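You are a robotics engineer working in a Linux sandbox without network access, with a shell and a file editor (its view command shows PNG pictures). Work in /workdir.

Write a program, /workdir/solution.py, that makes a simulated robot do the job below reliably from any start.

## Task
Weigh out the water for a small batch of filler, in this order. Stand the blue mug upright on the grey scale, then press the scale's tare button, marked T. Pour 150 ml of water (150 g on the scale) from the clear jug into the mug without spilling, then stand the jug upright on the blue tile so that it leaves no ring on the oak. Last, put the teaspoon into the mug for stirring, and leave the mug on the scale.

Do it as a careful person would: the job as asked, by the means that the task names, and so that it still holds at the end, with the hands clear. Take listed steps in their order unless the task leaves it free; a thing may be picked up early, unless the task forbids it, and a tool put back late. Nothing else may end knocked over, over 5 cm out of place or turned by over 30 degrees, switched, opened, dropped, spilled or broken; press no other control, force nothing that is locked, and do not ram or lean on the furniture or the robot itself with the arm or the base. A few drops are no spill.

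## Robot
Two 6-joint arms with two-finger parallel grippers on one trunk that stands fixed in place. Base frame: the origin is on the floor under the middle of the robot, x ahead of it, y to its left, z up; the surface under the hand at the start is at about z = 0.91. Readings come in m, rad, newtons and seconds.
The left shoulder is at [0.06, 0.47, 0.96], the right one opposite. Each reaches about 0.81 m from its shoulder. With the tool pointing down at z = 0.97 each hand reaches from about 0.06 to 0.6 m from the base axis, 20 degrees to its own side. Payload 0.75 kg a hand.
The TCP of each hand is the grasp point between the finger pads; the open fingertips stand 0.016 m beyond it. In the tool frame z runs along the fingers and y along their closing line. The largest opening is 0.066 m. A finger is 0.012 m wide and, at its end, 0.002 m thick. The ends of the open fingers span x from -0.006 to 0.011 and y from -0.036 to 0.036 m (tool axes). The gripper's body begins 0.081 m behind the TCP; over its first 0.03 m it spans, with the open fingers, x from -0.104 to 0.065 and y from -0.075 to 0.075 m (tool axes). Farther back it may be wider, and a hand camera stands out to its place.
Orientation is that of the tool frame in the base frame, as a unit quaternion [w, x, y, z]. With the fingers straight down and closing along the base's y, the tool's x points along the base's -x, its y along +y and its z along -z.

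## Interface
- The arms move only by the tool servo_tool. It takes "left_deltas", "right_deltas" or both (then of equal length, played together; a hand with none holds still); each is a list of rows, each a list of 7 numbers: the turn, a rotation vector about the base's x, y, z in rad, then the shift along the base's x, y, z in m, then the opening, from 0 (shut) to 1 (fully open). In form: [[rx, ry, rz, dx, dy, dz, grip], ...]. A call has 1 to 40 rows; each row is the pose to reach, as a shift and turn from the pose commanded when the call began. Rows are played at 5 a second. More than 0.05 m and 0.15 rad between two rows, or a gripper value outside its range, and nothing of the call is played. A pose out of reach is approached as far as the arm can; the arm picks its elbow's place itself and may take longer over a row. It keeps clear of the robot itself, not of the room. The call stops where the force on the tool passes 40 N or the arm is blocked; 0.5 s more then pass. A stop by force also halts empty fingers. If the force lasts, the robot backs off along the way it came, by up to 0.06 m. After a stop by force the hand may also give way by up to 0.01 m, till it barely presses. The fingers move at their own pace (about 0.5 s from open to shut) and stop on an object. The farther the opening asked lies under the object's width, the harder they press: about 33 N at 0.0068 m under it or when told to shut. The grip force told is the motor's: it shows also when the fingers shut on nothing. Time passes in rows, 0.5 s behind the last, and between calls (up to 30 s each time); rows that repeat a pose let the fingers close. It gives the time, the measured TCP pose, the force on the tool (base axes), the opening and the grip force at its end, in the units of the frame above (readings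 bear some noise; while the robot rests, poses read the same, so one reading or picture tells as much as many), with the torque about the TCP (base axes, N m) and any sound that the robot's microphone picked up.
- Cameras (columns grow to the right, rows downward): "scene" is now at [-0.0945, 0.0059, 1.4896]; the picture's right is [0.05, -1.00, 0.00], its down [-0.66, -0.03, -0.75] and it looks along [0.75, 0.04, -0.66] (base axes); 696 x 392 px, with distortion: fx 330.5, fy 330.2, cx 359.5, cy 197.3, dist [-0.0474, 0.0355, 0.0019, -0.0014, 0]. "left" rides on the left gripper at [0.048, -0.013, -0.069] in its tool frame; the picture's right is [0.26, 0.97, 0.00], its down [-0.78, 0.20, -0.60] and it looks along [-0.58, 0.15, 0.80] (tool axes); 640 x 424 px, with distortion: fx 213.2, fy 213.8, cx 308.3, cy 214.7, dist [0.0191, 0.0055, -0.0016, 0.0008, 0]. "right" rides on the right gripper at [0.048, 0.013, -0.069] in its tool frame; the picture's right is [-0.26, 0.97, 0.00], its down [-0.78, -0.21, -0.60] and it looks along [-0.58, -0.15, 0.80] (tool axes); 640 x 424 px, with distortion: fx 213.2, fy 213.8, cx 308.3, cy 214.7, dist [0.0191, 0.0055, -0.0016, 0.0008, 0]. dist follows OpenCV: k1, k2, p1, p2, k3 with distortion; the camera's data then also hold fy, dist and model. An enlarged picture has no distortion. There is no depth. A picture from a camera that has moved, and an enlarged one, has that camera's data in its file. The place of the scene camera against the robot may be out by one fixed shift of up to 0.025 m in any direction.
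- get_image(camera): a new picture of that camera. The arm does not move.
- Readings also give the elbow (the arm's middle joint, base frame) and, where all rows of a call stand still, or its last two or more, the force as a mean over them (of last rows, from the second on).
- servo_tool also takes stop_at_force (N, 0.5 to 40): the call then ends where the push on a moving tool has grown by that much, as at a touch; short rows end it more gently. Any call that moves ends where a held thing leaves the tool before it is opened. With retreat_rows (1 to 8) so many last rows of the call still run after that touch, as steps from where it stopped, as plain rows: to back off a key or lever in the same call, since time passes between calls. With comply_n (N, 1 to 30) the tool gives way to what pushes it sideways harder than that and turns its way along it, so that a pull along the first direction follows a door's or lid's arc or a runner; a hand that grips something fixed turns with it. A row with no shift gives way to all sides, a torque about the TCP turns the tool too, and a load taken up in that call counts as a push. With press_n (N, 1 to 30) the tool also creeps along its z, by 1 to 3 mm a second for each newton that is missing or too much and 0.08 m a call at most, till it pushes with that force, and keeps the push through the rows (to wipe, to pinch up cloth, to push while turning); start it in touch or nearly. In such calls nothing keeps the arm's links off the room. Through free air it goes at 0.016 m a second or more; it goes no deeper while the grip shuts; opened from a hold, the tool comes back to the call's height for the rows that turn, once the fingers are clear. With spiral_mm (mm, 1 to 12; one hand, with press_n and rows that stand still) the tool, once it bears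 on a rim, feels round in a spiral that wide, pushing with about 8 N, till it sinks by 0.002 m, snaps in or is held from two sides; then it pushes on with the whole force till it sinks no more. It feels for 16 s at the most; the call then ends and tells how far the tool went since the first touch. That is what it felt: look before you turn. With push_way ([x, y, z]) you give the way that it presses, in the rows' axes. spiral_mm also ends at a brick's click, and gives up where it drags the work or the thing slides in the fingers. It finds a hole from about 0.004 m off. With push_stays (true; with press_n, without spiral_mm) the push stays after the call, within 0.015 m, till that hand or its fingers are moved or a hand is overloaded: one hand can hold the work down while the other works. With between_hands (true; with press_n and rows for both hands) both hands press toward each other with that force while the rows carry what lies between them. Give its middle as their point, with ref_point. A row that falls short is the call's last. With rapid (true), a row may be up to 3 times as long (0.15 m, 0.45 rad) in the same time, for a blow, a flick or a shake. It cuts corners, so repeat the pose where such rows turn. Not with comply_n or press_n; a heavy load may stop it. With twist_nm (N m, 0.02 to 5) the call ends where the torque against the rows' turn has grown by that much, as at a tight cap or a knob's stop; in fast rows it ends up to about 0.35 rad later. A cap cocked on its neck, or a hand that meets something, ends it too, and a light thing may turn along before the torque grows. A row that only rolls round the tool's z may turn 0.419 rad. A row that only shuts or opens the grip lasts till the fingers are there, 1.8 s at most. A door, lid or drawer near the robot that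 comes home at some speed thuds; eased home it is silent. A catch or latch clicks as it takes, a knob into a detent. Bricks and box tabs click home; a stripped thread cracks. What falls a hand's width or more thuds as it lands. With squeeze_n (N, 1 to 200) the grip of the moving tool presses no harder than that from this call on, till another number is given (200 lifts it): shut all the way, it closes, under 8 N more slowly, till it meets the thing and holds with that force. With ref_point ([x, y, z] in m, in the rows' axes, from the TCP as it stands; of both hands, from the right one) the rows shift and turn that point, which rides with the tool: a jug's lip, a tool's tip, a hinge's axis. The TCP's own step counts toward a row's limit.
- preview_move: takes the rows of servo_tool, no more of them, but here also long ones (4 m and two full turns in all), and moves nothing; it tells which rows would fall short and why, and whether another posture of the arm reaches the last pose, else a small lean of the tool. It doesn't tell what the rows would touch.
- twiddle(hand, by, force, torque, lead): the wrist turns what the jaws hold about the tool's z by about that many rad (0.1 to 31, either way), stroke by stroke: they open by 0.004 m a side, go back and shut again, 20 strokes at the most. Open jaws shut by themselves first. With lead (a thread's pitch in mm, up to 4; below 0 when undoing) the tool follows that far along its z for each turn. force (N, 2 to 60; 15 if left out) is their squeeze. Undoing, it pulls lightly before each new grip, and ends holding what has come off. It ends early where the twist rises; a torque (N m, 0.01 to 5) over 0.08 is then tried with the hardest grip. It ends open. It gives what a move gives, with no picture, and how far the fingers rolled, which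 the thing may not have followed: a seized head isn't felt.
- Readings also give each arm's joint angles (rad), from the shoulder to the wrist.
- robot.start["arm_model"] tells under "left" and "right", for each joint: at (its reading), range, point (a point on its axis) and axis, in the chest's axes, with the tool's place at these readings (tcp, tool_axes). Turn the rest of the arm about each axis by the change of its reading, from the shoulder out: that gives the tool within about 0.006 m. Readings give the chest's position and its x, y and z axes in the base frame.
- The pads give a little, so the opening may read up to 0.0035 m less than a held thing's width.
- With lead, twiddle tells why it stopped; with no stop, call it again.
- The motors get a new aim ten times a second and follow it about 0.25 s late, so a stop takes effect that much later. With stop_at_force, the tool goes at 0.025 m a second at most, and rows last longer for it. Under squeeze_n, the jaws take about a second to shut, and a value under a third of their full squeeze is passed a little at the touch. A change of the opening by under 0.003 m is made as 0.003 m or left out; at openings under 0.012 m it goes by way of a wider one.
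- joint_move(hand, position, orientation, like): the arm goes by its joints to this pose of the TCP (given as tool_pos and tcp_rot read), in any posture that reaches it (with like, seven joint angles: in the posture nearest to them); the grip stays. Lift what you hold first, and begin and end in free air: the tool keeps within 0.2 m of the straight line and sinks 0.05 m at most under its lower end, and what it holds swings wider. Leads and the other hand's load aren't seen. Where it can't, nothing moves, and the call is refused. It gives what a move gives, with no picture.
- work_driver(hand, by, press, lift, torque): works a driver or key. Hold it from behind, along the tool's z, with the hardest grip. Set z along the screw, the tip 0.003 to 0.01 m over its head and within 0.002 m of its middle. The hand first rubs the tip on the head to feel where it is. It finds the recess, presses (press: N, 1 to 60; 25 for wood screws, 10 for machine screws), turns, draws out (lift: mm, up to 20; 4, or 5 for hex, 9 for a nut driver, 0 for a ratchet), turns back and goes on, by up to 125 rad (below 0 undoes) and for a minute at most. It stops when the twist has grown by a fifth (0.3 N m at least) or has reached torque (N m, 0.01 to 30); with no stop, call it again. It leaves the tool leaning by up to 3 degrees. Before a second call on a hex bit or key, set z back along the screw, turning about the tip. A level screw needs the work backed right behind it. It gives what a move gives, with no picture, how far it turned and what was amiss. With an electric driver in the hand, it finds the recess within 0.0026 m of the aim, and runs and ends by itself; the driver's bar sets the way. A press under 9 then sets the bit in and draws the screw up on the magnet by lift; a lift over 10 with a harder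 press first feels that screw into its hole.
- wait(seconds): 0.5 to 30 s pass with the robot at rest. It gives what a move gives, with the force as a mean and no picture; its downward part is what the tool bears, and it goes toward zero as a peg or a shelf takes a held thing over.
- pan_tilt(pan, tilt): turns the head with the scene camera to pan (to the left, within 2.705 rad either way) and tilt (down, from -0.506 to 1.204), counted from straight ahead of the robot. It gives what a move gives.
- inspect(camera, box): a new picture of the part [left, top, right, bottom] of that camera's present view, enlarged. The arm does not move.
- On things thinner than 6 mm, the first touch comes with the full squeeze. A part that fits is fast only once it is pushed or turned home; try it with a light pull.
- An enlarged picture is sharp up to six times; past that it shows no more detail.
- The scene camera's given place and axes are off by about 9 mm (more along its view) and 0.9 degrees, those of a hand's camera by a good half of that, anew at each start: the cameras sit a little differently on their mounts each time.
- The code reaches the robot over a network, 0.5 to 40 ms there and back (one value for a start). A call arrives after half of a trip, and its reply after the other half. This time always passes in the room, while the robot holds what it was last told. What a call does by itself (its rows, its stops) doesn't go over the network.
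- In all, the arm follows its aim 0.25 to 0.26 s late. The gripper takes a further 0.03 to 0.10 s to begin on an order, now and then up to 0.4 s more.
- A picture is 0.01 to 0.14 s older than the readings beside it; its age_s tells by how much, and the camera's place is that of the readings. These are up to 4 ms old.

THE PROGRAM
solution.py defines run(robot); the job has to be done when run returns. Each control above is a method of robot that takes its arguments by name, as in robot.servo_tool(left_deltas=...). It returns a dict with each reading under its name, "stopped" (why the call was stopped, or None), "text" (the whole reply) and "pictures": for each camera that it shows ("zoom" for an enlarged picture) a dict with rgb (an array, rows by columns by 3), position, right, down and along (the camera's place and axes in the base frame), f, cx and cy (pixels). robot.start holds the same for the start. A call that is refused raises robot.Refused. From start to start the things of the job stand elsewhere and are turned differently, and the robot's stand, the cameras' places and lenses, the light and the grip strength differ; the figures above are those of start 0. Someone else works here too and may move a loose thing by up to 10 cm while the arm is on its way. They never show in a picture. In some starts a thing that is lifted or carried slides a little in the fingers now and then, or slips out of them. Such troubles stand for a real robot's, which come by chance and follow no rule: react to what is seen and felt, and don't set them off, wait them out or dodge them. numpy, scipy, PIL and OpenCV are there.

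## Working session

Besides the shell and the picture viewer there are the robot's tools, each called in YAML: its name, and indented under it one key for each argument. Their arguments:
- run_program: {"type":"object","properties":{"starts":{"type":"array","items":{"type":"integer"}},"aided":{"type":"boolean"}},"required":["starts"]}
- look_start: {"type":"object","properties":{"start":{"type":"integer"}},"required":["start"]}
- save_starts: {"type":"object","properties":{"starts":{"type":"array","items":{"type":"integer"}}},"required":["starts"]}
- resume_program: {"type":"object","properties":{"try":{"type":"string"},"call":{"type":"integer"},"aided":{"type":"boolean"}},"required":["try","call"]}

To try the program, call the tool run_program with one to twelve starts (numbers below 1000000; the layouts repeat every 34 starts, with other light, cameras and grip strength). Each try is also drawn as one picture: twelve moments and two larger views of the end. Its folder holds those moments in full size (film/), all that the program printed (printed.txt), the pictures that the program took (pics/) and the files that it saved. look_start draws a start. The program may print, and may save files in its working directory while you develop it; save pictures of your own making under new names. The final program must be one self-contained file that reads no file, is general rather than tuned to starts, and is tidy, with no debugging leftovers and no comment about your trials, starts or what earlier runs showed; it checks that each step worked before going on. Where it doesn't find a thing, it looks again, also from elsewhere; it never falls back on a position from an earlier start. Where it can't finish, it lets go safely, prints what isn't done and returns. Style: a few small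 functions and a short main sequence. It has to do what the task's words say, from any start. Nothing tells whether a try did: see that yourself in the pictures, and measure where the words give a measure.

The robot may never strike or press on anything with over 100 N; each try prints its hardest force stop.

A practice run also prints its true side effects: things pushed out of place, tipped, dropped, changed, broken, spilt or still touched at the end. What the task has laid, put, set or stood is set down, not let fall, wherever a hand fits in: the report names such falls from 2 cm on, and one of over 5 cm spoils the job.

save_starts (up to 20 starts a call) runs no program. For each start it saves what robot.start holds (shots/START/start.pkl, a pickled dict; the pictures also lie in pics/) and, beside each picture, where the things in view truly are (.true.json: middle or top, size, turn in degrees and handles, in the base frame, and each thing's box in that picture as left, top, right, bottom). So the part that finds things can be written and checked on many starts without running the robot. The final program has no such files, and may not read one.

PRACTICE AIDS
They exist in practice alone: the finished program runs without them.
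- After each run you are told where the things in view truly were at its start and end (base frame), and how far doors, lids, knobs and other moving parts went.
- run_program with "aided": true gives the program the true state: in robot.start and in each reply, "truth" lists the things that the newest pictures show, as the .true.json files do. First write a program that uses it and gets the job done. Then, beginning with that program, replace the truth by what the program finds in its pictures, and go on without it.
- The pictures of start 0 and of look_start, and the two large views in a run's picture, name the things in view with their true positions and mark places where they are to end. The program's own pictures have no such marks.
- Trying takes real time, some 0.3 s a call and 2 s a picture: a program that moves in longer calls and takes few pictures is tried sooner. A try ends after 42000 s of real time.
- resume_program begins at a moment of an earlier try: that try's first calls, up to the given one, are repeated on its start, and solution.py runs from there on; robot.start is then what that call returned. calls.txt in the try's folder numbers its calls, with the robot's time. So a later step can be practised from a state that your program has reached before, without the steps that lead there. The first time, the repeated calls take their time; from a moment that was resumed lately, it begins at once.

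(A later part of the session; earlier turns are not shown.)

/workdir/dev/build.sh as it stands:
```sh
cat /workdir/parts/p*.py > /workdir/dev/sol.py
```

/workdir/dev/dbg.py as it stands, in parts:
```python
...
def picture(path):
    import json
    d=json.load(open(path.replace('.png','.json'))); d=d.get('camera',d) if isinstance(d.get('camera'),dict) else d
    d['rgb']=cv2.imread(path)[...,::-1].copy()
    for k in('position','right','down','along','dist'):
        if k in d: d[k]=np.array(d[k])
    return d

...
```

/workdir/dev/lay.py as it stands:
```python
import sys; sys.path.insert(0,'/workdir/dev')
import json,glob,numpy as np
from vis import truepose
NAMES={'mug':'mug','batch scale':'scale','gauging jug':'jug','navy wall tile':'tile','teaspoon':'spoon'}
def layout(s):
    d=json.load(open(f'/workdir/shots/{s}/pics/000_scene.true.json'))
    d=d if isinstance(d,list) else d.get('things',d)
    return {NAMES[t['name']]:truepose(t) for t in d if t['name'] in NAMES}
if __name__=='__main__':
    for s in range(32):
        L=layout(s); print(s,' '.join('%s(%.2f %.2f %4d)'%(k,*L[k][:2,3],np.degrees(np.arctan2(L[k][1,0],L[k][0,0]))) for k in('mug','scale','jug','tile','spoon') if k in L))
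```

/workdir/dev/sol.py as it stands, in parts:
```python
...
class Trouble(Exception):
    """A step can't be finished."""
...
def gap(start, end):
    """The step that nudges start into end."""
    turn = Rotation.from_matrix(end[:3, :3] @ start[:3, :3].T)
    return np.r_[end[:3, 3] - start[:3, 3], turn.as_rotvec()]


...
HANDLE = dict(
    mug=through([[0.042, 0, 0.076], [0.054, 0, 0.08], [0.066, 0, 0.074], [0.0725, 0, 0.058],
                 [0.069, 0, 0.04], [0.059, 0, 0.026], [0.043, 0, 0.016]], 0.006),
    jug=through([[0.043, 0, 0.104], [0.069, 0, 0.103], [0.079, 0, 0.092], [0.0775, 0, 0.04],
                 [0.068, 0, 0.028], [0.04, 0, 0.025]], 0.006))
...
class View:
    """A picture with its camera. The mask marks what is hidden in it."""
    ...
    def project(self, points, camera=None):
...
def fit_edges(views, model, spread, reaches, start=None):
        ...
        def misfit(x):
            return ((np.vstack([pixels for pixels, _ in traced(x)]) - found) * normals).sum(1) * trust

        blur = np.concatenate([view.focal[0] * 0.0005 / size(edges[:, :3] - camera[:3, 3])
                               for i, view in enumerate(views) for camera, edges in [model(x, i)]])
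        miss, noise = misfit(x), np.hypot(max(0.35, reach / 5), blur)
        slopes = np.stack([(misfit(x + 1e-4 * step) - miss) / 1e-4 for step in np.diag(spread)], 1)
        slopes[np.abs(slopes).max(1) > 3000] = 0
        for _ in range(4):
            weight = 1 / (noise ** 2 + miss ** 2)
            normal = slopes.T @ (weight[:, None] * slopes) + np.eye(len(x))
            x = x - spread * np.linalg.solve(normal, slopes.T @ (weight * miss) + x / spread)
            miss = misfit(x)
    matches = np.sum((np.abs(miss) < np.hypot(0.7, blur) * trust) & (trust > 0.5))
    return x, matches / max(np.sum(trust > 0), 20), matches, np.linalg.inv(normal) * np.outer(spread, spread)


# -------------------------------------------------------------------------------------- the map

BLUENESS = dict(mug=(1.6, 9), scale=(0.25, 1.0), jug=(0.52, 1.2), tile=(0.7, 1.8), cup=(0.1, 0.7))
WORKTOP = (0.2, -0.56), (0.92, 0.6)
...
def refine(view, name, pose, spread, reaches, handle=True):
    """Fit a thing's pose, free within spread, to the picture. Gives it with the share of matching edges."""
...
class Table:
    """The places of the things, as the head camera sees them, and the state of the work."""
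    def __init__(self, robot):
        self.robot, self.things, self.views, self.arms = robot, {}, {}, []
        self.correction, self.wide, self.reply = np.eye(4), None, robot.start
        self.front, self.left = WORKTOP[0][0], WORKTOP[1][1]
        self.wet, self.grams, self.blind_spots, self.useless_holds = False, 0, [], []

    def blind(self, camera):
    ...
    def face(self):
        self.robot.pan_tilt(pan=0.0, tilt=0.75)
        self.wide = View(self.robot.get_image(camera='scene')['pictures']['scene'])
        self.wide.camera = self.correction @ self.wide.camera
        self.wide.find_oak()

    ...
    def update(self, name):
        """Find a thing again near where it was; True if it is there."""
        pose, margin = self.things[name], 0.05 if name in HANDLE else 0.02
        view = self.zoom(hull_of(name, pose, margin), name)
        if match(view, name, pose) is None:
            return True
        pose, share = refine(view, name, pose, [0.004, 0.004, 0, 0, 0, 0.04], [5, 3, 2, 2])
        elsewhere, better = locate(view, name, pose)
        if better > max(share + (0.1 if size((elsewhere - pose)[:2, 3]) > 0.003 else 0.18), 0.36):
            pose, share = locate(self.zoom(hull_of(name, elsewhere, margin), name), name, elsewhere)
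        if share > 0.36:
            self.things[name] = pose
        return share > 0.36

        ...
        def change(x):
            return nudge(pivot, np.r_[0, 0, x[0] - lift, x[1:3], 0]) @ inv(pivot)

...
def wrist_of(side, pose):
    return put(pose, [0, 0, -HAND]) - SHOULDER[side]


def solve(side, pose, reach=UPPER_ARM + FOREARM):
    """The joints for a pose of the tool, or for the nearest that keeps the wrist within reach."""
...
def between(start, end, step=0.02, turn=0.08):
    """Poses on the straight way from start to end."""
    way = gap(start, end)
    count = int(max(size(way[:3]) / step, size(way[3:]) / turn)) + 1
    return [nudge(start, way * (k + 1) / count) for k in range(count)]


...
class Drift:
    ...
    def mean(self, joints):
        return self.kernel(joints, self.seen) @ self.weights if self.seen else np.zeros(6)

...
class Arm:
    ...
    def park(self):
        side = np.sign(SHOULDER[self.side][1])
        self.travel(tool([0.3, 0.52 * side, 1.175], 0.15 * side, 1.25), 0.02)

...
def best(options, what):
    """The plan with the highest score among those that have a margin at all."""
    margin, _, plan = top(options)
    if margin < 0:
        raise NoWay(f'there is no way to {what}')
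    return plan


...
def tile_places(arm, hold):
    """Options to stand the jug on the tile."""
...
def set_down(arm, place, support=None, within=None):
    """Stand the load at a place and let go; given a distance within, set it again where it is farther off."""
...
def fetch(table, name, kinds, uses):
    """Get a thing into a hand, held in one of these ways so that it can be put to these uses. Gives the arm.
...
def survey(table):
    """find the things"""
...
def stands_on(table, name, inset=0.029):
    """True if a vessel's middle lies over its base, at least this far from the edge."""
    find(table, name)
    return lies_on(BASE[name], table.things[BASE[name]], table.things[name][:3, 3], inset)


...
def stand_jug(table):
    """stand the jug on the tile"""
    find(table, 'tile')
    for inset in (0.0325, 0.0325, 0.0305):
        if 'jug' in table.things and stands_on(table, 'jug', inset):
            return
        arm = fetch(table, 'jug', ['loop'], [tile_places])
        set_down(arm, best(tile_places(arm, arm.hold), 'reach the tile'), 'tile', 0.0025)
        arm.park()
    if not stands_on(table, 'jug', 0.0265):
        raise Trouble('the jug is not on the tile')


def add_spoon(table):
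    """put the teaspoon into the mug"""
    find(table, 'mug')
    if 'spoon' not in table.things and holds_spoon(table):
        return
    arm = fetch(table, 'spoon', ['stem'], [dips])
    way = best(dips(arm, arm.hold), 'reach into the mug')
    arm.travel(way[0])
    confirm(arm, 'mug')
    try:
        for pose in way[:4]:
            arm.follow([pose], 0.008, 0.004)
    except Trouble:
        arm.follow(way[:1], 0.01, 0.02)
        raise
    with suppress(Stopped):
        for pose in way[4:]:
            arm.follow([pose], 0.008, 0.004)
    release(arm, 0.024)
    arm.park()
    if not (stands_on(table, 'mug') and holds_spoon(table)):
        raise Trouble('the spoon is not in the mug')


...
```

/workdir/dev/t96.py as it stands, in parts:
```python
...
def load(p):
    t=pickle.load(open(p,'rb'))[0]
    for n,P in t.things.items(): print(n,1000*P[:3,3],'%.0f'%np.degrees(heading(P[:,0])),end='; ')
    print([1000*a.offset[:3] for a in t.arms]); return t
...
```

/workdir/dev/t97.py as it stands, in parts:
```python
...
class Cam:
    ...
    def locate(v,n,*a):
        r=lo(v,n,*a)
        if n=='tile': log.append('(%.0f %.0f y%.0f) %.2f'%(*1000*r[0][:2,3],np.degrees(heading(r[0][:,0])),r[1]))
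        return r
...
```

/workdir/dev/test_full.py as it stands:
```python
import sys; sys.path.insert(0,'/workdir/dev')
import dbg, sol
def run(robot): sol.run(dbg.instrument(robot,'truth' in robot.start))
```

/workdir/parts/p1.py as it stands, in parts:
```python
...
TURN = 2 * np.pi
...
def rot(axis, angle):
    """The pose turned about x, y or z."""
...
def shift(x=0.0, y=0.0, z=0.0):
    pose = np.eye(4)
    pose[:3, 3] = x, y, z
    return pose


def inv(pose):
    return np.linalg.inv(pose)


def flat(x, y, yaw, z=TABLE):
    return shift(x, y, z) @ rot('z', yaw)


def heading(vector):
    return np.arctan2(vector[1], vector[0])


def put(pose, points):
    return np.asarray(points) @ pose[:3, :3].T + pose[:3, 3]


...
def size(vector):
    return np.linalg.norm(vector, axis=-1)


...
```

View /workdir/runs/067_start208/film.png

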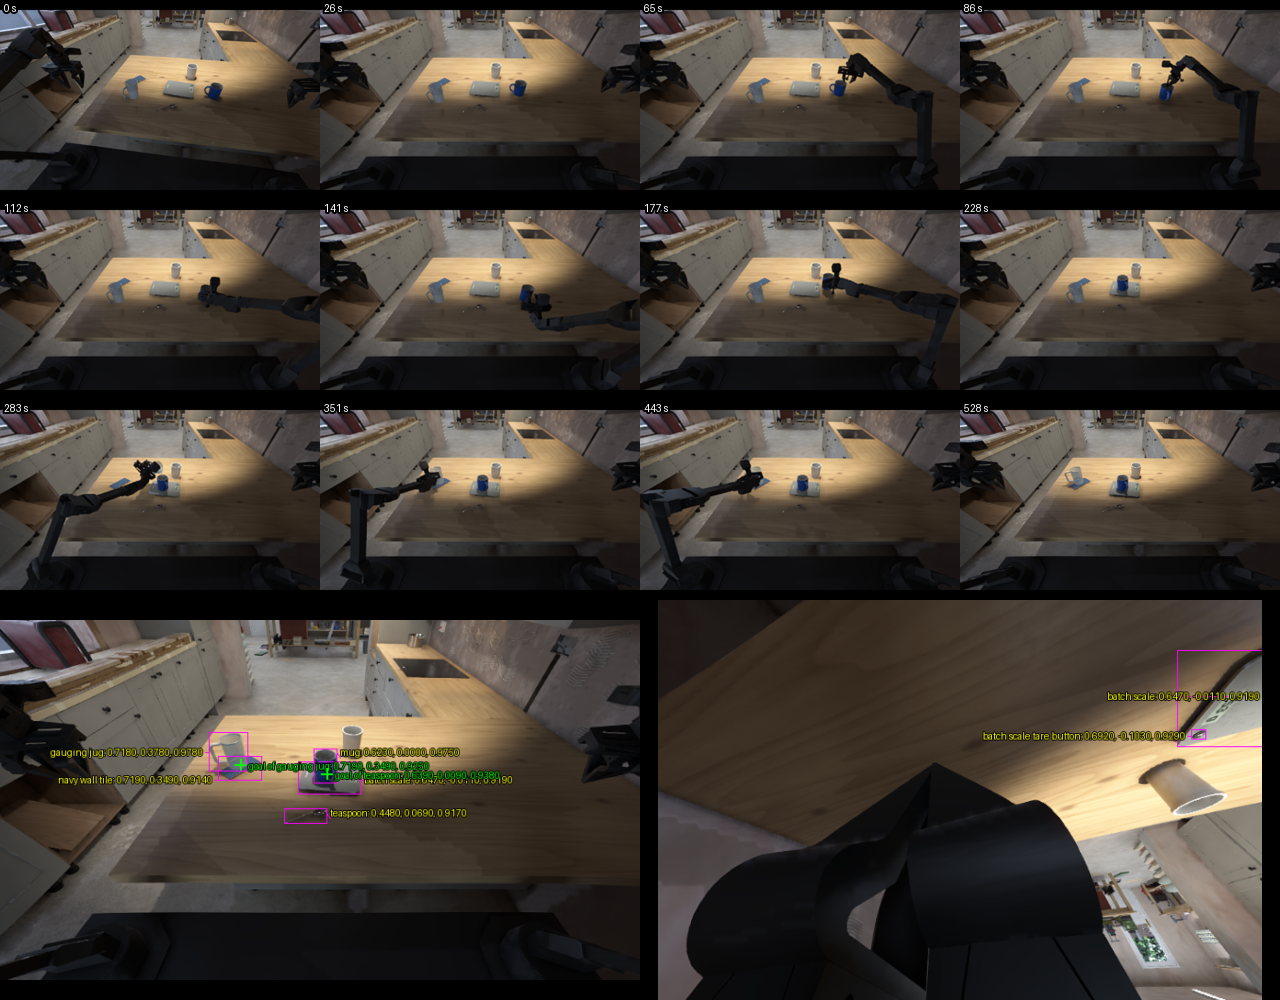

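```bash
cd /workdir; cp solution.py dev/sol_v067.py; grep -n wait runs/067_start208/calls.txt; awk '$1>=245 && $1<=365' runs/067_start208/calls.txt | awk '{printf "%s:%s:%s ",$1,$2,substr($4,1,3)}'; echo; ls runs/067_start208/pics | grep png | awk -F_ '$1>255' | tr '\n' ' ' | sed 's/.png//g'
```

```text
283:283 293.3 s wait
245:276.7:ins 246:277.4:ser 247:277.4:ins 248:278.2:ser 249:278.2:ins 250:278.9:ser 251:278.9:ins 252:279.6:ser 253:279.6:ins 254:280.4:ser 255:280.4:ins 256:281.1:ser 257:281.1:ins 258:281.9:ser 259:281.9:ins 260:282.6:ser 261:282.6:ins 262:283.4:ser 263:283.4:ins 264:284.1:ser 265:284.1:ins 266:284.9:ser 267:284.9:ins 268:285.6:ser 269:285.6:ins 270:286.3:ser 271:286.3:ins 272:287.1:ser 273:287.1:ins 274:287.8:ser 275:287.8:ins 276:288.6:ser 277:288.6:ins 278:289.3:ser 279:289.3:ins 280:290.1:ser 281:290.1:ins 282:291.3:ser 283:293.3:wai 284:293.3:ins 285:294.7:ser 286:295.8:ser 287:296.9:ser 288:298.0:ser 289:299.1:ser 290:300.2:ser 291:301.2:ser 292:301.3:ins 293:302.6:ser 294:303.8:ser 295:304.9:ser 296:306.0:ser 297:307.1:ser 298:308.2:ser 299:308.2:ins 300:308.2:get 301:308.4:get 302:308.6:ins 303:311.0:ser 304:311.9:ser 305:312.6:ser 306:313.3:ser 307:314.2:ser 308:314.9:ser 309:315.6:ser 310:316.4:ser 311:316.4:ins 312:317.5:ser 313:318.3:ser 314:319.5:ser 315:320.4:ser 316:321.1:ser 317:321.8:ser 318:322.5:ser 319:323.3:ser 320:324.0:ser 321:324.0:ins 322:325.1:ser 323:325.9:ser 324:327.0:ser 325:327.7:ser 326:328.4:ser 327:329.1:ser 328:329.8:ser 329:330.5:ser 330:331.8:ser 331:333.9:ser 332:339.2:ser 333:339.2:ins 334:339.4:ins 335:345.3:ser 336:346.0:ser 337:346.7:ser 338:346.7:ins 339:346.7:get 340:349.2:ser 341:349.2:ins 342:349.2:get 343:350.8:ser 344:350.9:ins 345:350.9:get 346:352.1:ser 347:353.0:ser 348:353.7:ser 349:355.8:ser 350:361.6:ser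 351:362.8:ser 352:362.8:ins 353:363.2:ins 354:363.3:ins 355:363.4:ins 356:363.5:ins 357:363.6:ins 358:363.8:ins 359:363.9:ins 360:364.0:ins 361:369.9:ser 362:370.6:ser 363:370.7:ins 364:370.7:get 365:373.1:ser 
259_zoom 261_zoom 263_zoom 265_zoom 267_zoom 269_zoom 271_zoom 273_zoom 275_zoom 277_zoom 279_zoom 281_zoom 283_zoom 285_zoom 287_zoom 289_zoom 291_zoom 294_zoom 296_zoom 298_zoom 300_zoom 302_zoom 304_zoom 306_zoom 308_zoom 310_zoom 312_zoom 315_zoom 324_zoom 331_zoom 332_left 333_left 334_zoom 344_zoom 354_zoom 367_zoom 368_zoom 372_zoom 373_left 375_zoom 376_left 379_zoom 380_left 387_zoom 388_zoom 389_zoom 390_zoom 391_zoom 392_zoom 393_zoom 394_zoom 395_zoom 399_zoom 400_left 403_zoom 404_left 406_zoom 407_left 414_zoom 415_zoom 416_zoom 417_zoom 418_zoom 419_zoom 420_zoom 421_zoom 422_zoom 426_zoom 427_left 432_zoom 433_left 435_zoom 436_left 443_zoom 444_zoom 445_zoom 446_zoom 447_zoom 448_zoom 449_zoom 450_zoom 451_zoom 454_zoom 455_left 457_zoom 458_left 460_zoom 461_left 468_zoom 469_zoom 470_zoom 471_zoom 472_zoom 473_zoom 474_zoom 475_zoom 476_zoom 479_zoom 480_left 482_zoom 483_left 485_zoom 486_left 493_zoom 494_zoom 495_zoom 496_zoom 497_zoom 498_zoom 499_zoom 500_zoom 501_zoom 503_zoom 504_left 507_zoom 508_left 510_zoom 511_left 518_zoom 519_zoom 520_zoom 521_zoom 522_zoom 523_zoom 524_zoom 525_zoom 526_zoom 528_zoom 529_left 531_zoom 532_left 535_zoom 536_left 543_zoom 544_zoom 545_zoom 546_zoom 547_zoom 548_zoom 549_zoom 550_zoom 551_zoom 553_zoom 554_left 556_zoom 557_left 559_zoom 560_left 
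```

```bash
cd /workdir/runs/067_start208/pics && python - <<'E'
import cv2,numpy as np
ims=[]
for n in '334_zoom 344_zoom 354_zoom 367_zoom 375_zoom 379_zoom 380_left 406_zoom 407_left'.split():
    im=cv2.resize(cv2.imread(n+'.png'),(520,330)); im=np.clip(im*(100/im.mean()),0,255).astype('uint8'); cv2.putText(im,n,(4,18),0,0.6,(0,255,255),2); ims.append(im)
cv2.imwrite('/workdir/dev/m1.png',np.vstack([np.hstack(ims[i:i+3]) for i in (0,3,6)]))
E
```

```text
(no output)
```

View /workdir/dev/m1.png

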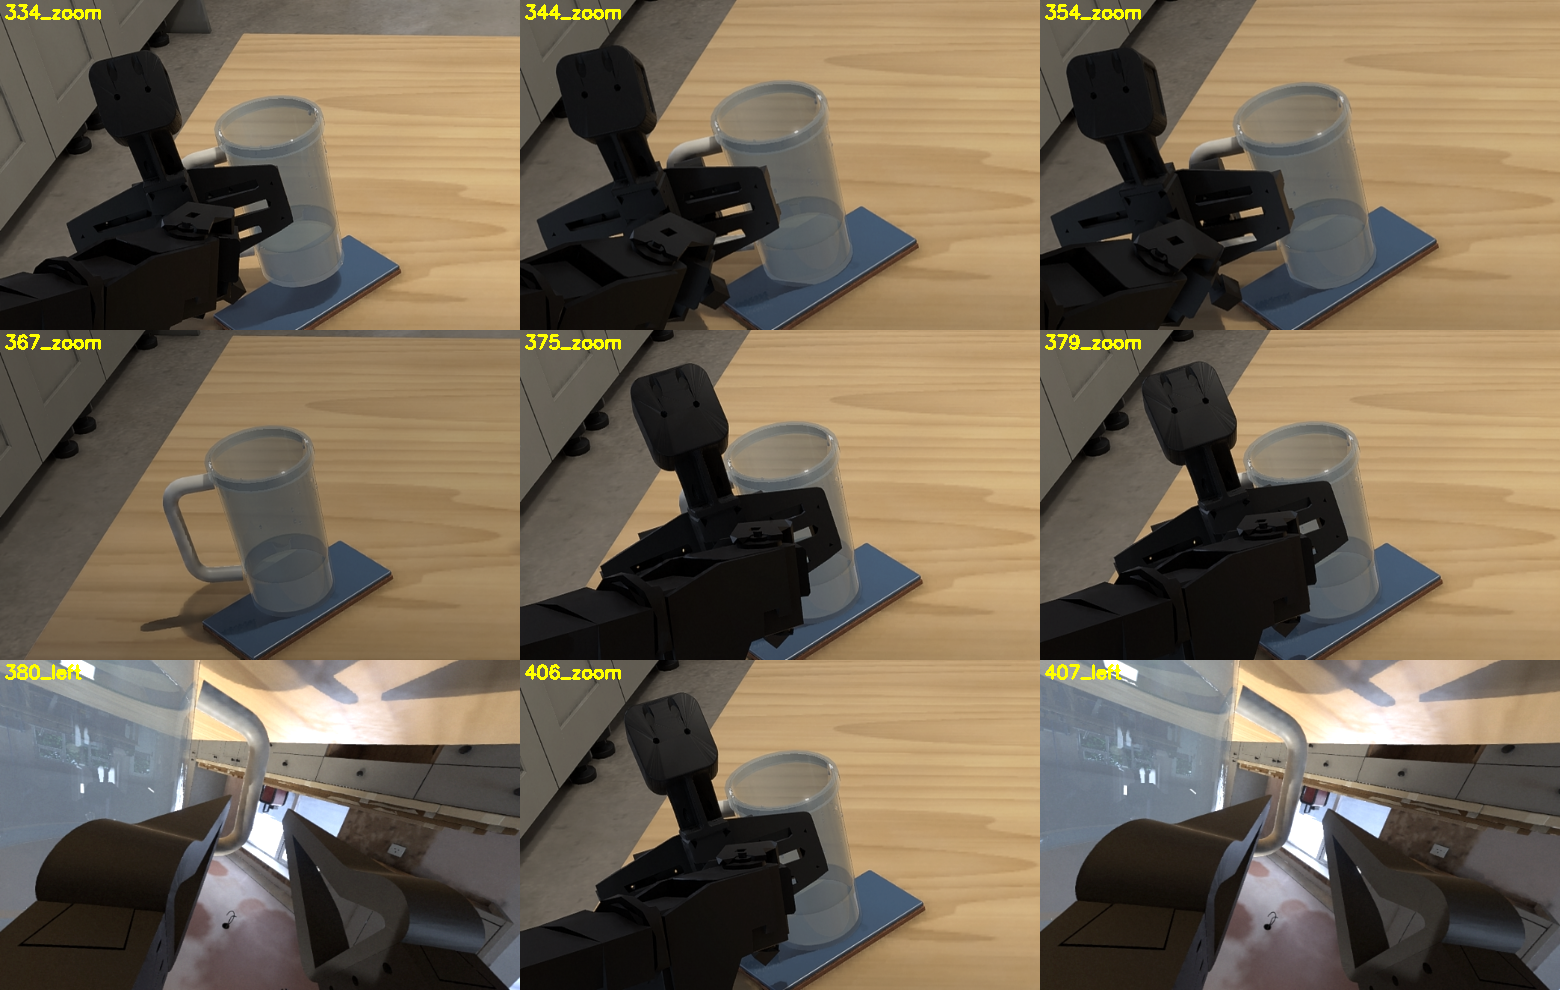

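```bash
cd /workdir && cat > dev/t108.py <<'E'
import sys; sys.path.insert(0,'/workdir/dev')
from t97 import *
np.set_printoptions(precision=3,suppress=True,linewidth=200)
d='runs/067_start208'; t=Table(Cam(d)); t.face(); survey(t)
for n,P in t.things.items(): print(n,P[:3,3],round(np.degrees(heading(P[:,0]))))
print(t.correction[:3,3])
s0=View(dbg.picture(d+'/pics/000_left.png')); T0=shift(0.3004,0.47,1.1582); T0[:3,:3]=Rotation.from_quat([0,1,0,-0.003]).as_matrix(); M=inv(T0)@s0.camera
print('mount',M[:3,3])
for p in sorted(glob.glob(d+'/pics/*_left.png'),key=lambda p:int(p.split('/')[-1].split('_')[0])):
    k=int(p.split('/')[-1].split('_')[0])
    if 200<k<440:
        v=View(dbg.picture(p)); T=v.camera@inv(M); print(k,'tcp',T[:3,3],'z',T[:3,2],'wrist %.3f'%size(wrist_of('left',T)),solve('left',T))
E
python dev/t108.py
```

```text
scale [0.649 0.001 0.91 ] -6
mug [ 0.609 -0.244  0.91 ] 91
jug [0.533 0.319 0.91 ] 154
tile [0.721 0.364 0.91 ] 143
cup [ 0.836 -0.087  0.91 ] 175
spoon [0.449 0.082 0.91 ] -68
[ 0.009 -0.008 -0.003]
mount [ 0.047 -0.012 -0.069]
215 tcp [0.42  0.251 1.042] z [ 0.597  0.756 -0.269] wrist 0.462 [-0.993  0.576  1.407  1.186  1.746 -2.062]
221 tcp [0.453 0.29  1.017] z [ 0.619  0.742 -0.257] wrist 0.438 [-0.883  0.568  1.524  1.252  1.599 -2.146]
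225 tcp [0.473 0.317 1.005] z [ 0.622  0.738 -0.261] wrist 0.428 [-0.804  0.564  1.574  1.292  1.515 -2.162]
228 tcp [0.473 0.321 1.025] z [ 0.613  0.747 -0.257] wrist 0.433 [-0.798  0.532  1.55   1.29   1.538 -2.095]
241 tcp [0.69  0.149 1.052] z [ 0.938 -0.075 -0.34 ] wrist 0.561 [-0.605  0.899  0.772  1.073  0.567 -1.112]
242 tcp [0.69  0.149 1.052] z [ 0.938 -0.075 -0.34 ] wrist 0.561 [-0.605  0.899  0.771  1.073  0.567 -1.112]
253 tcp [0.661 0.111 1.111] z [ 0.997 -0.079 -0.018] wrist 0.551 [-0.707  0.862  0.858  1.743  0.639 -1.274]
332 tcp [0.689 0.382 1.03 ] z [ 0.925  0.316 -0.209] wrist 0.483 [-0.328  0.695  1.298  1.78   0.658 -1.966]
333 tcp [0.689 0.382 1.03 ] z [ 0.925  0.317 -0.209] wrist 0.483 [-0.328  0.696  1.298  1.78   0.658 -1.966]
373 tcp [0.607 0.338 1.057] z [ 0.82   0.508 -0.262] wrist 0.473 [-0.547  0.581  1.351  1.466  1.046 -1.791]
376 tcp [0.654 0.368 1.024] z [ 0.821  0.506 -0.264] wrist 0.490 [-0.441  0.707  1.259  1.52   0.942 -1.817]
380 tcp [0.681 0.387 1.013] z [ 0.819  0.508 -0.267] wrist 0.505 [-0.382  0.78   1.173  1.526  0.891 -1.794]
400 tcp [0.607 0.34  1.057] z [ 0.825  0.501 -0.26 ] wrist 0.471 [-0.543  0.575  1.363  1.475  1.034 -1.797]
404 tcp [0.654 0.372 1.023] z [ 0.821  0.503 -0.272] wrist 0.488 [-0.433  0.7    1.268  1.515  0.93  -1.812]
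407 tcp [0.681 0.39  1.011] z [ 0.822  0.502 -0.27 ] wrist 0.502 [-0.377  0.772  1.188  1.531  0.878 -1.793]
427 tcp [0.607 0.339 1.058] z [ 0.827  0.498 -0.263] wrist 0.471 [-0.542  0.573  1.361  1.47   1.03  -1.794]
433 tcp [0.654 0.373 1.025] z [ 0.82   0.508 -0.264] wrist 0.488 [-0.432  0.701  1.267  1.523  0.936 -1.816]
436 tcp [0.68  0.39  1.012] z [ 0.821  0.505 -0.267] wrist 0.502 [-0.377  0.77   1.189  1.534  0.883 -1.802]
```

```bash
cd /workdir && cat > dev/t109.py <<'E'
import sys; sys.path.insert(0,'/workdir/dev')
from t97 import *
np.set_printoptions(precision=3,suppress=True,linewidth=200)
d='runs/067_start208'; t=Table(Cam(d)); t.face(); survey(t); tile=t.things['tile']
def show(P): return '(%.0f %.0f y%.0f) tile-rel %s'%(*1000*P[:2,3],np.degrees(heading(P[:,0])),(1000*put(inv(tile),P[:3,3])[:2]).round(1))
for k in (344,354,367,368,389,390,391,392,393,394,395):
    v=View(dbg.picture(d+'/pics/%d_zoom.png'%k),950); v.camera=t.correction@v.camera; v.oak=t.wide.oak
    P=flat(*tile[:2,3],0,0.92)
    if size(v.project(put(P,[0,0,0.06]))-v.extent/2)>45: continue
    for yaw in (108,120,128,135):
        Q,sh=refine(v,'jug',P@rot('z',np.radians(yaw)),[0.004,0.004,0,0,0,0.04],[5,3,2,2]); E,b=locate(v,'jug',Q)
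        print(k,yaw,show(Q),'%.2f'%sh,'| locate',show(E),'%.2f'%b)
E
python dev/t109.py
```

```text
344 108 (726 371 y110) tile-rel [ 0.5 -8.2] 0.41 | locate (730 375 y111) tile-rel [ -0.9 -13.9] 0.35
344 120 (725 371 y127) tile-rel [ 1.  -7.7] 0.42 | locate (730 375 y111) tile-rel [ -0.9 -13.9] 0.36
344 128 (726 371 y134) tile-rel [ 0.4 -8.3] 0.34 | locate (730 375 y111) tile-rel [ -1.  -13.9] 0.35
344 135 (726 371 y140) tile-rel [ 0.6 -8.3] 0.45 | locate (730 375 y111) tile-rel [ -1.  -13.8] 0.36
354 108 (723 369 y108) tile-rel [ 1.4 -4.1] 0.42 | locate (728 372 y-136) tile-rel [-0.5 -9.8] 0.41
354 120 (722 368 y123) tile-rel [ 2.  -3.2] 0.50 | locate (728 372 y-136) tile-rel [-0.4 -9.9] 0.41
354 128 (722 368 y132) tile-rel [ 1.2 -3.5] 0.34 | locate (728 372 y-136) tile-rel [-0.6 -9.8] 0.43
354 135 (723 369 y139) tile-rel [ 1.2 -4.2] 0.36 | locate (728 372 y-136) tile-rel [-0.4 -9.9] 0.41
367 108 (728 370 y111) tile-rel [-1.7 -8.5] 0.72 | locate (728 370 y111) tile-rel [-1.7 -8.6] 0.73
367 120 (728 370 y132) tile-rel [-1.7 -8.5] 0.63 | locate (728 370 y111) tile-rel [-1.7 -8.6] 0.72
367 128 (728 370 y133) tile-rel [-1.6 -8.6] 0.64 | locate (728 370 y111) tile-rel [-1.7 -8.6] 0.72
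367 135 (728 370 y134) tile-rel [-1.6 -8.7] 0.64 | locate (728 370 y111) tile-rel [-1.7 -8.6] 0.72
368 108 (728 370 y111) tile-rel [-1.7 -8.5] 0.72 | locate (728 370 y111) tile-rel [-1.8 -8.6] 0.74
368 120 (728 370 y132) tile-rel [-1.7 -8.5] 0.62 | locate (728 370 y111) tile-rel [-1.8 -8.6] 0.74
368 128 (728 370 y133) tile-rel [-1.7 -8.6] 0.65 | locate (728 370 y111) tile-rel [-1.8 -8.6] 0.75
368 135 (728 370 y134) tile-rel [-1.7 -8.7] 0.66 | locate (728 370 y111) tile-rel [-1.8 -8.6] 0.74
392 108 (727 373 y109) tile-rel [  0.4 -10. ] 0.69 | locate (727 373 y110) tile-rel [  0.4 -10. ] 0.68
392 120 (727 373 y132) tile-rel [  0.3 -10. ] 0.60 | locate (727 373 y110) tile-rel [  0.4 -10. ] 0.69
392 128 (727 373 y133) tile-rel [  0.4 -10.1] 0.59 | locate (727 373 y110) tile-rel [  0.5 -10. ] 0.69
392 135 (727 373 y135) tile-rel [  0.5 -10.2] 0.61 | locate (727 373 y110) tile-rel [  0.4 -10. ] 0.69
394 108 (727 373 y109) tile-rel [  0.5 -10. ] 0.69 | locate (727 373 y109) tile-rel [  0.5 -10.1] 0.69
394 120 (727 373 y132) tile-rel [  0.3 -10. ] 0.60 | locate (727 373 y110) tile-rel [  0.5 -10.1] 0.70
394 128 (727 373 y133) tile-rel [  0.4 -10.2] 0.62 | locate (727 373 y109) tile-rel [  0.5 -10.1] 0.69
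394 135 (727 373 y136) tile-rel [  0.5 -10.2] 0.59 | locate (727 373 y110) tile-rel [  0.5 -10.1] 0.71
395 108 (727 373 y109) tile-rel [  0.6 -10. ] 0.70 | locate (727 373 y109) tile-rel [  0.5 -10.1] 0.70
395 120 (727 373 y132) tile-rel [  0.4 -10. ] 0.59 | locate (727 373 y109) tile-rel [  0.5 -10. ] 0.70
395 128 (727 373 y133) tile-rel [  0.5 -10.2] 0.63 | locate (727 373 y109) tile-rel [  0.5 -10. ] 0.70
395 135 (727 373 y135) tile-rel [  0.5 -10.1] 0.60 | locate (727 373 y109) tile-rel [  0.5 -10.1] 0.70
```

```bash
cd /workdir && cat > dev/t110.py <<'E'
"""when should update() trade its own yaw for the one that spin finds?"""
import sys; sys.path.insert(0,'/workdir/dev')
from t97 import *
def w(a): return (a+np.pi)%TURN-np.pi
def two(d):
    s=int(d.split('start')[1])
    if s%34>31: return []
    L=layout(s%34); t=Table(Cam(d)); t.face()
    if abs(t.wide.camera[1,2])>0.04: return []
    try: survey(t)
    except Trouble: return []
    out=[]
    for n in HANDLE:
        v=t.views[n]; P=flat(*t.things[n][:2,3],heading(L[n][:,0]))
        for off in (0,-0.4,0.4,-0.7,0.7):
            Q,sh=refine(v,n,P@rot('z',off),[0.004,0.004,0,0,0,0.04],[5,3,2,2]); E,b=locate(v,n,Q)
            out.append([n=='jug',off,abs(w(heading(Q[:,0])-heading(P[:,0]))),abs(w(heading(E[:,0])-heading(P[:,0]))),abs(w(heading(E[:,0])-heading(Q[:,0]))),b-sh,s])
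    return out
if __name__=='__main__':
    from multiprocessing import Pool
    ds={int(d.split('start')[1]):d for d in sorted(glob.glob('runs/0[2-9]*_start*')) if glob.glob(d+'/pics/00[1-9]_scene.png') and not d.startswith('runs/063')}
    R=np.array(sum(Pool(2).map(two,[d for s,d in sorted(ds.items())],1),[]),float); np.save('dev/yaws.npy',R)
E
OMP_NUM_THREADS=1 python dev/t110.py; python - <<'E'
import numpy as np
np.set_printoptions(precision=2,suppress=True,linewidth=200)
R=np.load('/workdir/dev/yaws.npy'); jug,off,eq,ee,turn,gain,s=R.T
print(len(R)//5,'vessels'); print('from the true yaw, spin goes wrong:'); print(R[(off==0)&(ee>eq+0.1)&(gain>0.0)])
for j in (0,1):
  m=(jug==j)&(eq>0.2)&(ee<0.12); print('jug' if j else 'mug','wrong yaw that spin would mend',m.sum(),'gain pct',np.percentile(gain[m],[2,10,25,50,75]),[ (th,round(float((gain[m]>th).mean()),2)) for th in (0.18,0.1,0.06,0.04,0.02)])
E
```

```text
286 vessels
from the true yaw, spin goes wrong:
[[  1.     0.     0.01   0.82   0.83   0.05  19.  ]
 [  0.     0.     0.     0.62   0.62   0.    21.  ]
 [  1.     0.     0.01   0.17   0.18   0.03  29.  ]
 [  0.     0.     0.     0.68   0.68   0.01  31.  ]
 [  1.     0.     0.     2.18   2.18   0.09  45.  ]
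 [  1.     0.     0.03   0.45   0.47   0.03  53.  ]
 [  0.     0.     0.     0.61   0.61   0.01  55.  ]
 [  0.     0.     0.01   0.34   0.33   0.    63.  ]
 [  1.     0.     0.02   0.14   0.16   0.03  63.  ]
 [  1.     0.     0.01   0.79   0.8    0.02 121.  ]]
mug wrong yaw that spin would mend 539 gain pct [-0.02  0.02  0.05  0.1   0.14] [(0.18, 0.06), (0.1, 0.48), (0.06, 0.71), (0.04, 0.8), (0.02, 0.9)]
jug wrong yaw that spin would mend 539 gain pct [0.05 0.09 0.15 0.2  0.25] [(0.18, 0.63), (0.1, 0.9), (0.06, 0.98), (0.04, 0.99), (0.02, 0.99)]
```

```bash
cd /workdir && python - <<'E'
import sys; sys.path.insert(0,'dev'); from ed import *
sub('p3',"""        if better > max(share + (0.1 if size((elsewhere - pose)[:2, 3]) > 0.003 else 0.18), 0.36):
""","""        change = gap(pose, elsewhere)
        if better > max(share + (0.1 if size(change[:2]) > 0.003 else 0.05 + 0.04 * abs(change[5])), 0.36):
""")
sub('p3',"""        self.wet, self.grams, self.blind_spots, self.useless_holds = False, 0, [], []
""","""        self.wet, self.grams, self.tile_tries, self.blind_spots, self.useless_holds = False, 0, 0, [], []
""")
between('p7',"""    for inset in (0.0325, 0.0325, 0.0305):""","""def add_spoon""",'''    for _ in range(4):
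        # The jug is nearly as wide as the tile; with each further try it may stand a little more off the middle.
        if 'jug' in table.things and stands_on(table, 'jug', max(0.0345 - 0.002 * table.tile_tries, 0.0245)):
            return
        table.tile_tries += 1
        arm = fetch(table, 'jug', ['loop'], [tile_places])
        set_down(arm, best(tile_places(arm, arm.hold), 'reach the tile'), 'tile', 0.0025)
        arm.park()
    raise Trouble('the jug is not well on the tile')


''')
E
sh dev/build.sh && python dev/lint.py && diff dev/sol.py dev/sol_v067.py; python - <<'E'
import sys; sys.path.insert(0,'/workdir/dev'); from ring import off
for s,*a in [(204,(0.608,0.223),-170,(0.629,0.229),17),(205,(0.724,0.174),127,(0.739,0.156),-83),(206,(0.657,0.349),69,(0.629,0.314),-140),(207,(0.679,0.272),100,(0.682,0.252),-96),(208,(0.718,0.378),108,(0.719,0.349),-38),(209,(0.643,0.354),129,(0.66,0.335),-172),(210,(0.53,0.25),-131,(0.543,0.265),-170),(211,(0.583,0.26),-150,(0.603,0.272),38),(212,(0.663,0.296),118,(0.673,0.277),-18),(213,(0.684,0.355),89,(0.682,0.332),-4),(214,(0.573,0.366),102,(0.577,0.346),73),(215,(0.704,0.303),76,(0.695,0.281),-87)]:
    print(s,[float(x) for x in off(*a)],end='; ')
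E
OMP_NUM_THREADS=1 python dev/t106.py 067; cp dev/test_full.py solution.py
```

```text
unused ['_', '__init__']
undefined []
zoom unused locals {'name'}
1823 lines; longest 120 over 120: 0
509c509
<         self.wet, self.grams, self.tile_tries, self.blind_spots, self.useless_holds = False, 0, 0, [], []
---
>         self.wet, self.grams, self.blind_spots, self.useless_holds = False, 0, [], []
596,597c596
<         change = gap(pose, elsewhere)
<         if better > max(share + (0.1 if size(change[:2]) > 0.003 else 0.05 + 0.04 * abs(change[5])), 0.36):
---
>         if better > max(share + (0.1 if size((elsewhere - pose)[:2, 3]) > 0.003 else 0.18), 0.36):
1708,1710c1707,1708
<     for _ in range(4):
<         # The jug is nearly as wide as the tile; with each further try it may stand a little more off the middle.
<         if 'jug' in table.things and stands_on(table, 'jug', max(0.0345 - 0.002 * table.tile_tries, 0.0245)):
---
>     for inset in (0.0325, 0.0325, 0.0305):
>         if 'jug' in table.things and stands_on(table, 'jug', inset):
1712d1709
<         table.tile_tries += 1
1716c1713,1714
<     raise Trouble('the jug is not well on the tile')
---
>     if not stands_on(table, 'jug', 0.0265):
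>         raise Trouble('the jug is not on the tile')
204 [1.0, -2.4]; 205 [0.2, -1.2]; 206 [-23.8, 2.3]; 207 [2.5, 1.3]; 208 [0.4, 9.4]; 209 [2.3, -1.5]; 210 [-2.5, -2.0]; 211 [-0.4, -0.3]; 212 [1.2, -1.0]; 213 [1.6, 0.1]; 214 [-2.2, -1.5]; 215 [0.5, 3.4]; 
```

View /workdir/dev/m1.png

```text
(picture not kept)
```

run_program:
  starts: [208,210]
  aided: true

```text
start 208: the program ran to its end; ended at 342 s after 339 calls; force stops 0; side effects: none; picture: runs/068_start208/film.png
truly, at the start (base frame, m): mug middle [0.605, -0.237, 0.957], turned 90.0 degrees; batch scale middle [0.647, -0.011, 0.919], turned -6.0 degrees; gauging jug middle [0.513, 0.315, 0.97], turned 152.0 degrees; navy wall tile middle [0.719, 0.349, 0.914], turned -38.0 degrees; teaspoon middle [0.448, 0.069, 0.917], turned -69.0 degrees
truly, at the end (base frame, m): mug middle [0.622, 0.002, 0.975], turned -153.0 degrees; batch scale middle [0.647, -0.011, 0.919], turned -6.0 degrees; batch scale tare button middle [0.692, -0.103, 0.929], slid to -0.0 (shut 0.0, open 0.002); gauging jug middle [0.71, 0.37, 0.978], turned 118.0 degrees; navy wall tile middle [0.719, 0.349, 0.914], turned -38.0 degrees; teaspoon middle [0.628, 0.017, 0.991], turned -19.0 degrees
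truly, parts that move: batch scale tare button slides from 0 (shut) to 2 (open) mm: -0 at the start, -0 to 2 on the way, -0 at the end
Done, with 152 g of water in the mug.

start 210: the program ran to its end; ended at 628 s after 642 calls; force stops 0; side effects: none; picture: runs/068_start210/film.png
truly, at the start (base frame, m): mug middle [0.309, -0.169, 0.957], turned 173.0 degrees; batch scale middle [0.455, 0.1, 0.919], turned -90.0 degrees; batch scale tare button middle [0.369, 0.045, 0.929], slid to -0.0 (shut 0.0, open 0.002); gauging jug middle [0.3, 0.328, 0.97], turned -46.0 degrees; navy wall tile middle [0.543, 0.265, 0.914], turned -170.0 degrees; teaspoon middle [0.3, 0.103, 0.917], turned 76.0 degrees
truly, at the end (base frame, m): mug middle [0.468, 0.083, 0.975], turned -106.0 degrees; batch scale middle [0.455, 0.1, 0.919], turned -90.0 degrees; batch scale tare button middle [0.369, 0.045, 0.929], slid to -0.0 (shut 0.0, open 0.002); gauging jug middle [0.533, 0.246, 0.978], turned -115.0 degrees; navy wall tile middle [0.543, 0.265, 0.914], turned -170.0 degrees; teaspoon middle [0.494, 0.089, 1.0], turned 154.0 degrees
truly, parts that move: batch scale tare button slides from 0 (shut) to 2 (open) mm: -0 at the start, -0 to 2 on the way, -0 at the end
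Trying to stand the mug on the scale: the mug is no longer where it was.
Trying to pour the water: the jug has slid in the left hand.
Trying to pour the water: the jug has slid in the left hand.
Trying to stand the jug on the tile: the jug has slid in the left hand.
Done, with 149 g of water in the mug.
```

```bash
cd /workdir && cp dev/sol.py solution.py && grep -nE "STEP|>> |track|update jug|descend" runs/068_start210/log.txt | cut -c1-130 | sed -n 1,110p
```

```text
1:   == STEP find the things wall 0 cpu 1
47:   == STEP stand the mug on the scale wall 60 cpu 6
62:   >> bring_round mug
63:   >> take mug
84:   >> recover
86:   >> release
107:   -- update jug True (297 357 910 y-46 t0)
132:   >> bring_round mug
133:   >> take mug
165:   -- track 5 (375 -119 930 y170 t2) ERR [-0.7 -2.3 -2.3] yaw 170 tilt 2
166:   >> set_down
184:   -- track 7 (376 -110 926 y-99 t2) ERR [ 1.  -3.8 -0.6] yaw -100 tilt 1
194:   -- descend [  0.8  -0.4   0.1   0.1 -11.2  -2.2]
195:   >> release
203:   >> take mug
239:   -- track 4 (380 -114 935 y-105 t1) ERR [ 0.3 -3.3 -0.7] yaw -105 tilt 1
240:   >> set_down scale
260:   -- track 6 (482 115 951 y-107 t2) ERR [-1.1 -2.6  2. ] yaw -106 tilt 0
266:   -- descend [ 1.   0.4  2.1  9.7 -3.   2.1]
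267:   >> release
276:   == STEP tare the scale wall 322 cpu 41
317:   -- descend [  1.1  -1.5  -1.6  -8.4 -13.6  -7.1]
320:   >> weigh
323:   == STEP pour the water wall 367 cpu 44
334:   -- update jug True (297 357 910 y-46 t0)
335:   >> take jug
368:   -- track 26 (303 342 920 y-47 t13) ERR [-1.   2.  -0.4] yaw -47 tilt 14
378:   -- track 3 (302 340 939 y-47 t14) ERR [-1.4  1.2 -0.2] yaw -47 tilt 15
408:   -- track 14 (401 51 957 y-139 t7) ERR [ 3.2 -1.2 -1.2] yaw -139 tilt 7
429:   -- track 8 (386 38 1003 y-140 t35) ERR [ 0.5 -1.3 -3.7] yaw -141 tilt 32
432:   >> stream
448:   >> recover
449:   >> put_back
458:   -- track 23 (396 62 960 y-144 t16) ERR [ 2.5 -1.5  0.3] yaw -145 tilt 16
459:   >> set_down tile
483:   -- track 9 (552 279 939 y-135 t5) ERR [-1.7 -2.   3. ] yaw -136 tilt 5
490:   -- descend [ -0.7  -0.6  -0.1   4.5 -16.2  -8.7]
492:   >> release
521:   -- update jug True (558 278 920 y-134 t0)
529:   -- update jug True (558 278 920 y-134 t0)
530:   >> take jug
569:   >> recover
570:   >> put_back
579:   -- track 76 (338 79 947 y-132 t41) ERR [ 1.3 -2.2 -1.4] yaw -127 tilt 44
590:   -- track 14 (344 80 970 y-136 t35) ERR [-4.2 14.8 17.4] yaw -152 tilt 46
591:   >> set_down tile
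614:   -- track 20 (555 277 941 y-121 t7) ERR [-19.5  11.6   6.4] yaw -142 tilt 12
627:   -- descend [ -5.   -9.5  -5.6  39.6 -58.6 -27.4]
629:   >> release
660:   -- update jug True (575 261 920 y-131 t0)
668:   -- update jug True (575 261 920 y-131 t0)
669:   >> take jug
707:   -- track 17 (569 253 923 y-132 t8) ERR [ 1.6  0.8 -0.7] yaw -131 tilt 8
717:   -- track 8 (563 251 930 y-132 t12) ERR [ 2.7  0.3 -0.9] yaw -131 tilt 12
747:   -- track 28 (390 56 958 y-137 t13) ERR [0.3 0.  0.5] yaw -137 tilt 11
766:   -- track 7 (396 36 998 y-140 t34) ERR [ 3.2 -2.6 -3.3] yaw -140 tilt 32
768:   >> stream
869:   == STEP stand the jug on the tile wall 1487 cpu 82
875:   >> set_down tile
899:   -- track 11 (563 278 938 y-133 t5) ERR [ 4.2 -2.5 -2.3] yaw -132 tilt 4
909:   -- descend [  0.5  -0.9  -7.2   7.5 -14.4  -3.5]
920:   -- descend [  1.   -0.9  -1.8   8.8 -18.8  -7.6]
929:   -- descend [-1.5 -0.2 -0.8 11.4 -1.6 -7.4]
930:   >> release
939:   -- update jug True (561 291 920 y-127 t0)
943:   -- update jug True (561 291 920 y-127 t0)
944:   >> take jug
982:   -- track 5 (560 291 926 y-126 t0) ERR [ 5.  -0.6 -0.8] yaw -125 tilt 1
983:   >> set_down tile
985:   >> recover
986:   >> put_back
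995:   -- track 26 (538 280 933 y-128 t15) ERR [ 4.8  2.9 -2. ] yaw -130 tilt 16
996:   >> set_down tile
1012:   -- track 5 (560 274 941 y-119 t1) ERR [ 3.4  0.  -0.2] yaw -118 tilt 1
1024:   -- descend [  1.   -0.2  -2.4  14.1 -12.5  -0.4]
1036:   -- descend [-0.6 -0.4 -1.3 13.3 -9.5 -8.5]
1038:   >> release
1065:   -- update jug True (557 278 920 y-117 t0)
1072:   -- update jug True (557 278 920 y-117 t0)
1073:   == STEP put the teaspoon into the mug wall 1711 cpu 94
1083:   >> take spoon
1104:   -- descend [ -0.7  -1.   -0.6 -11.4   0.1  -3. ]
1114:   -- track 0 (324 109 927 y88 t1) ERR [-0.3 -3.7  0.7] yaw 88 tilt 5
1127:   >> release
1135:   >> weigh
```

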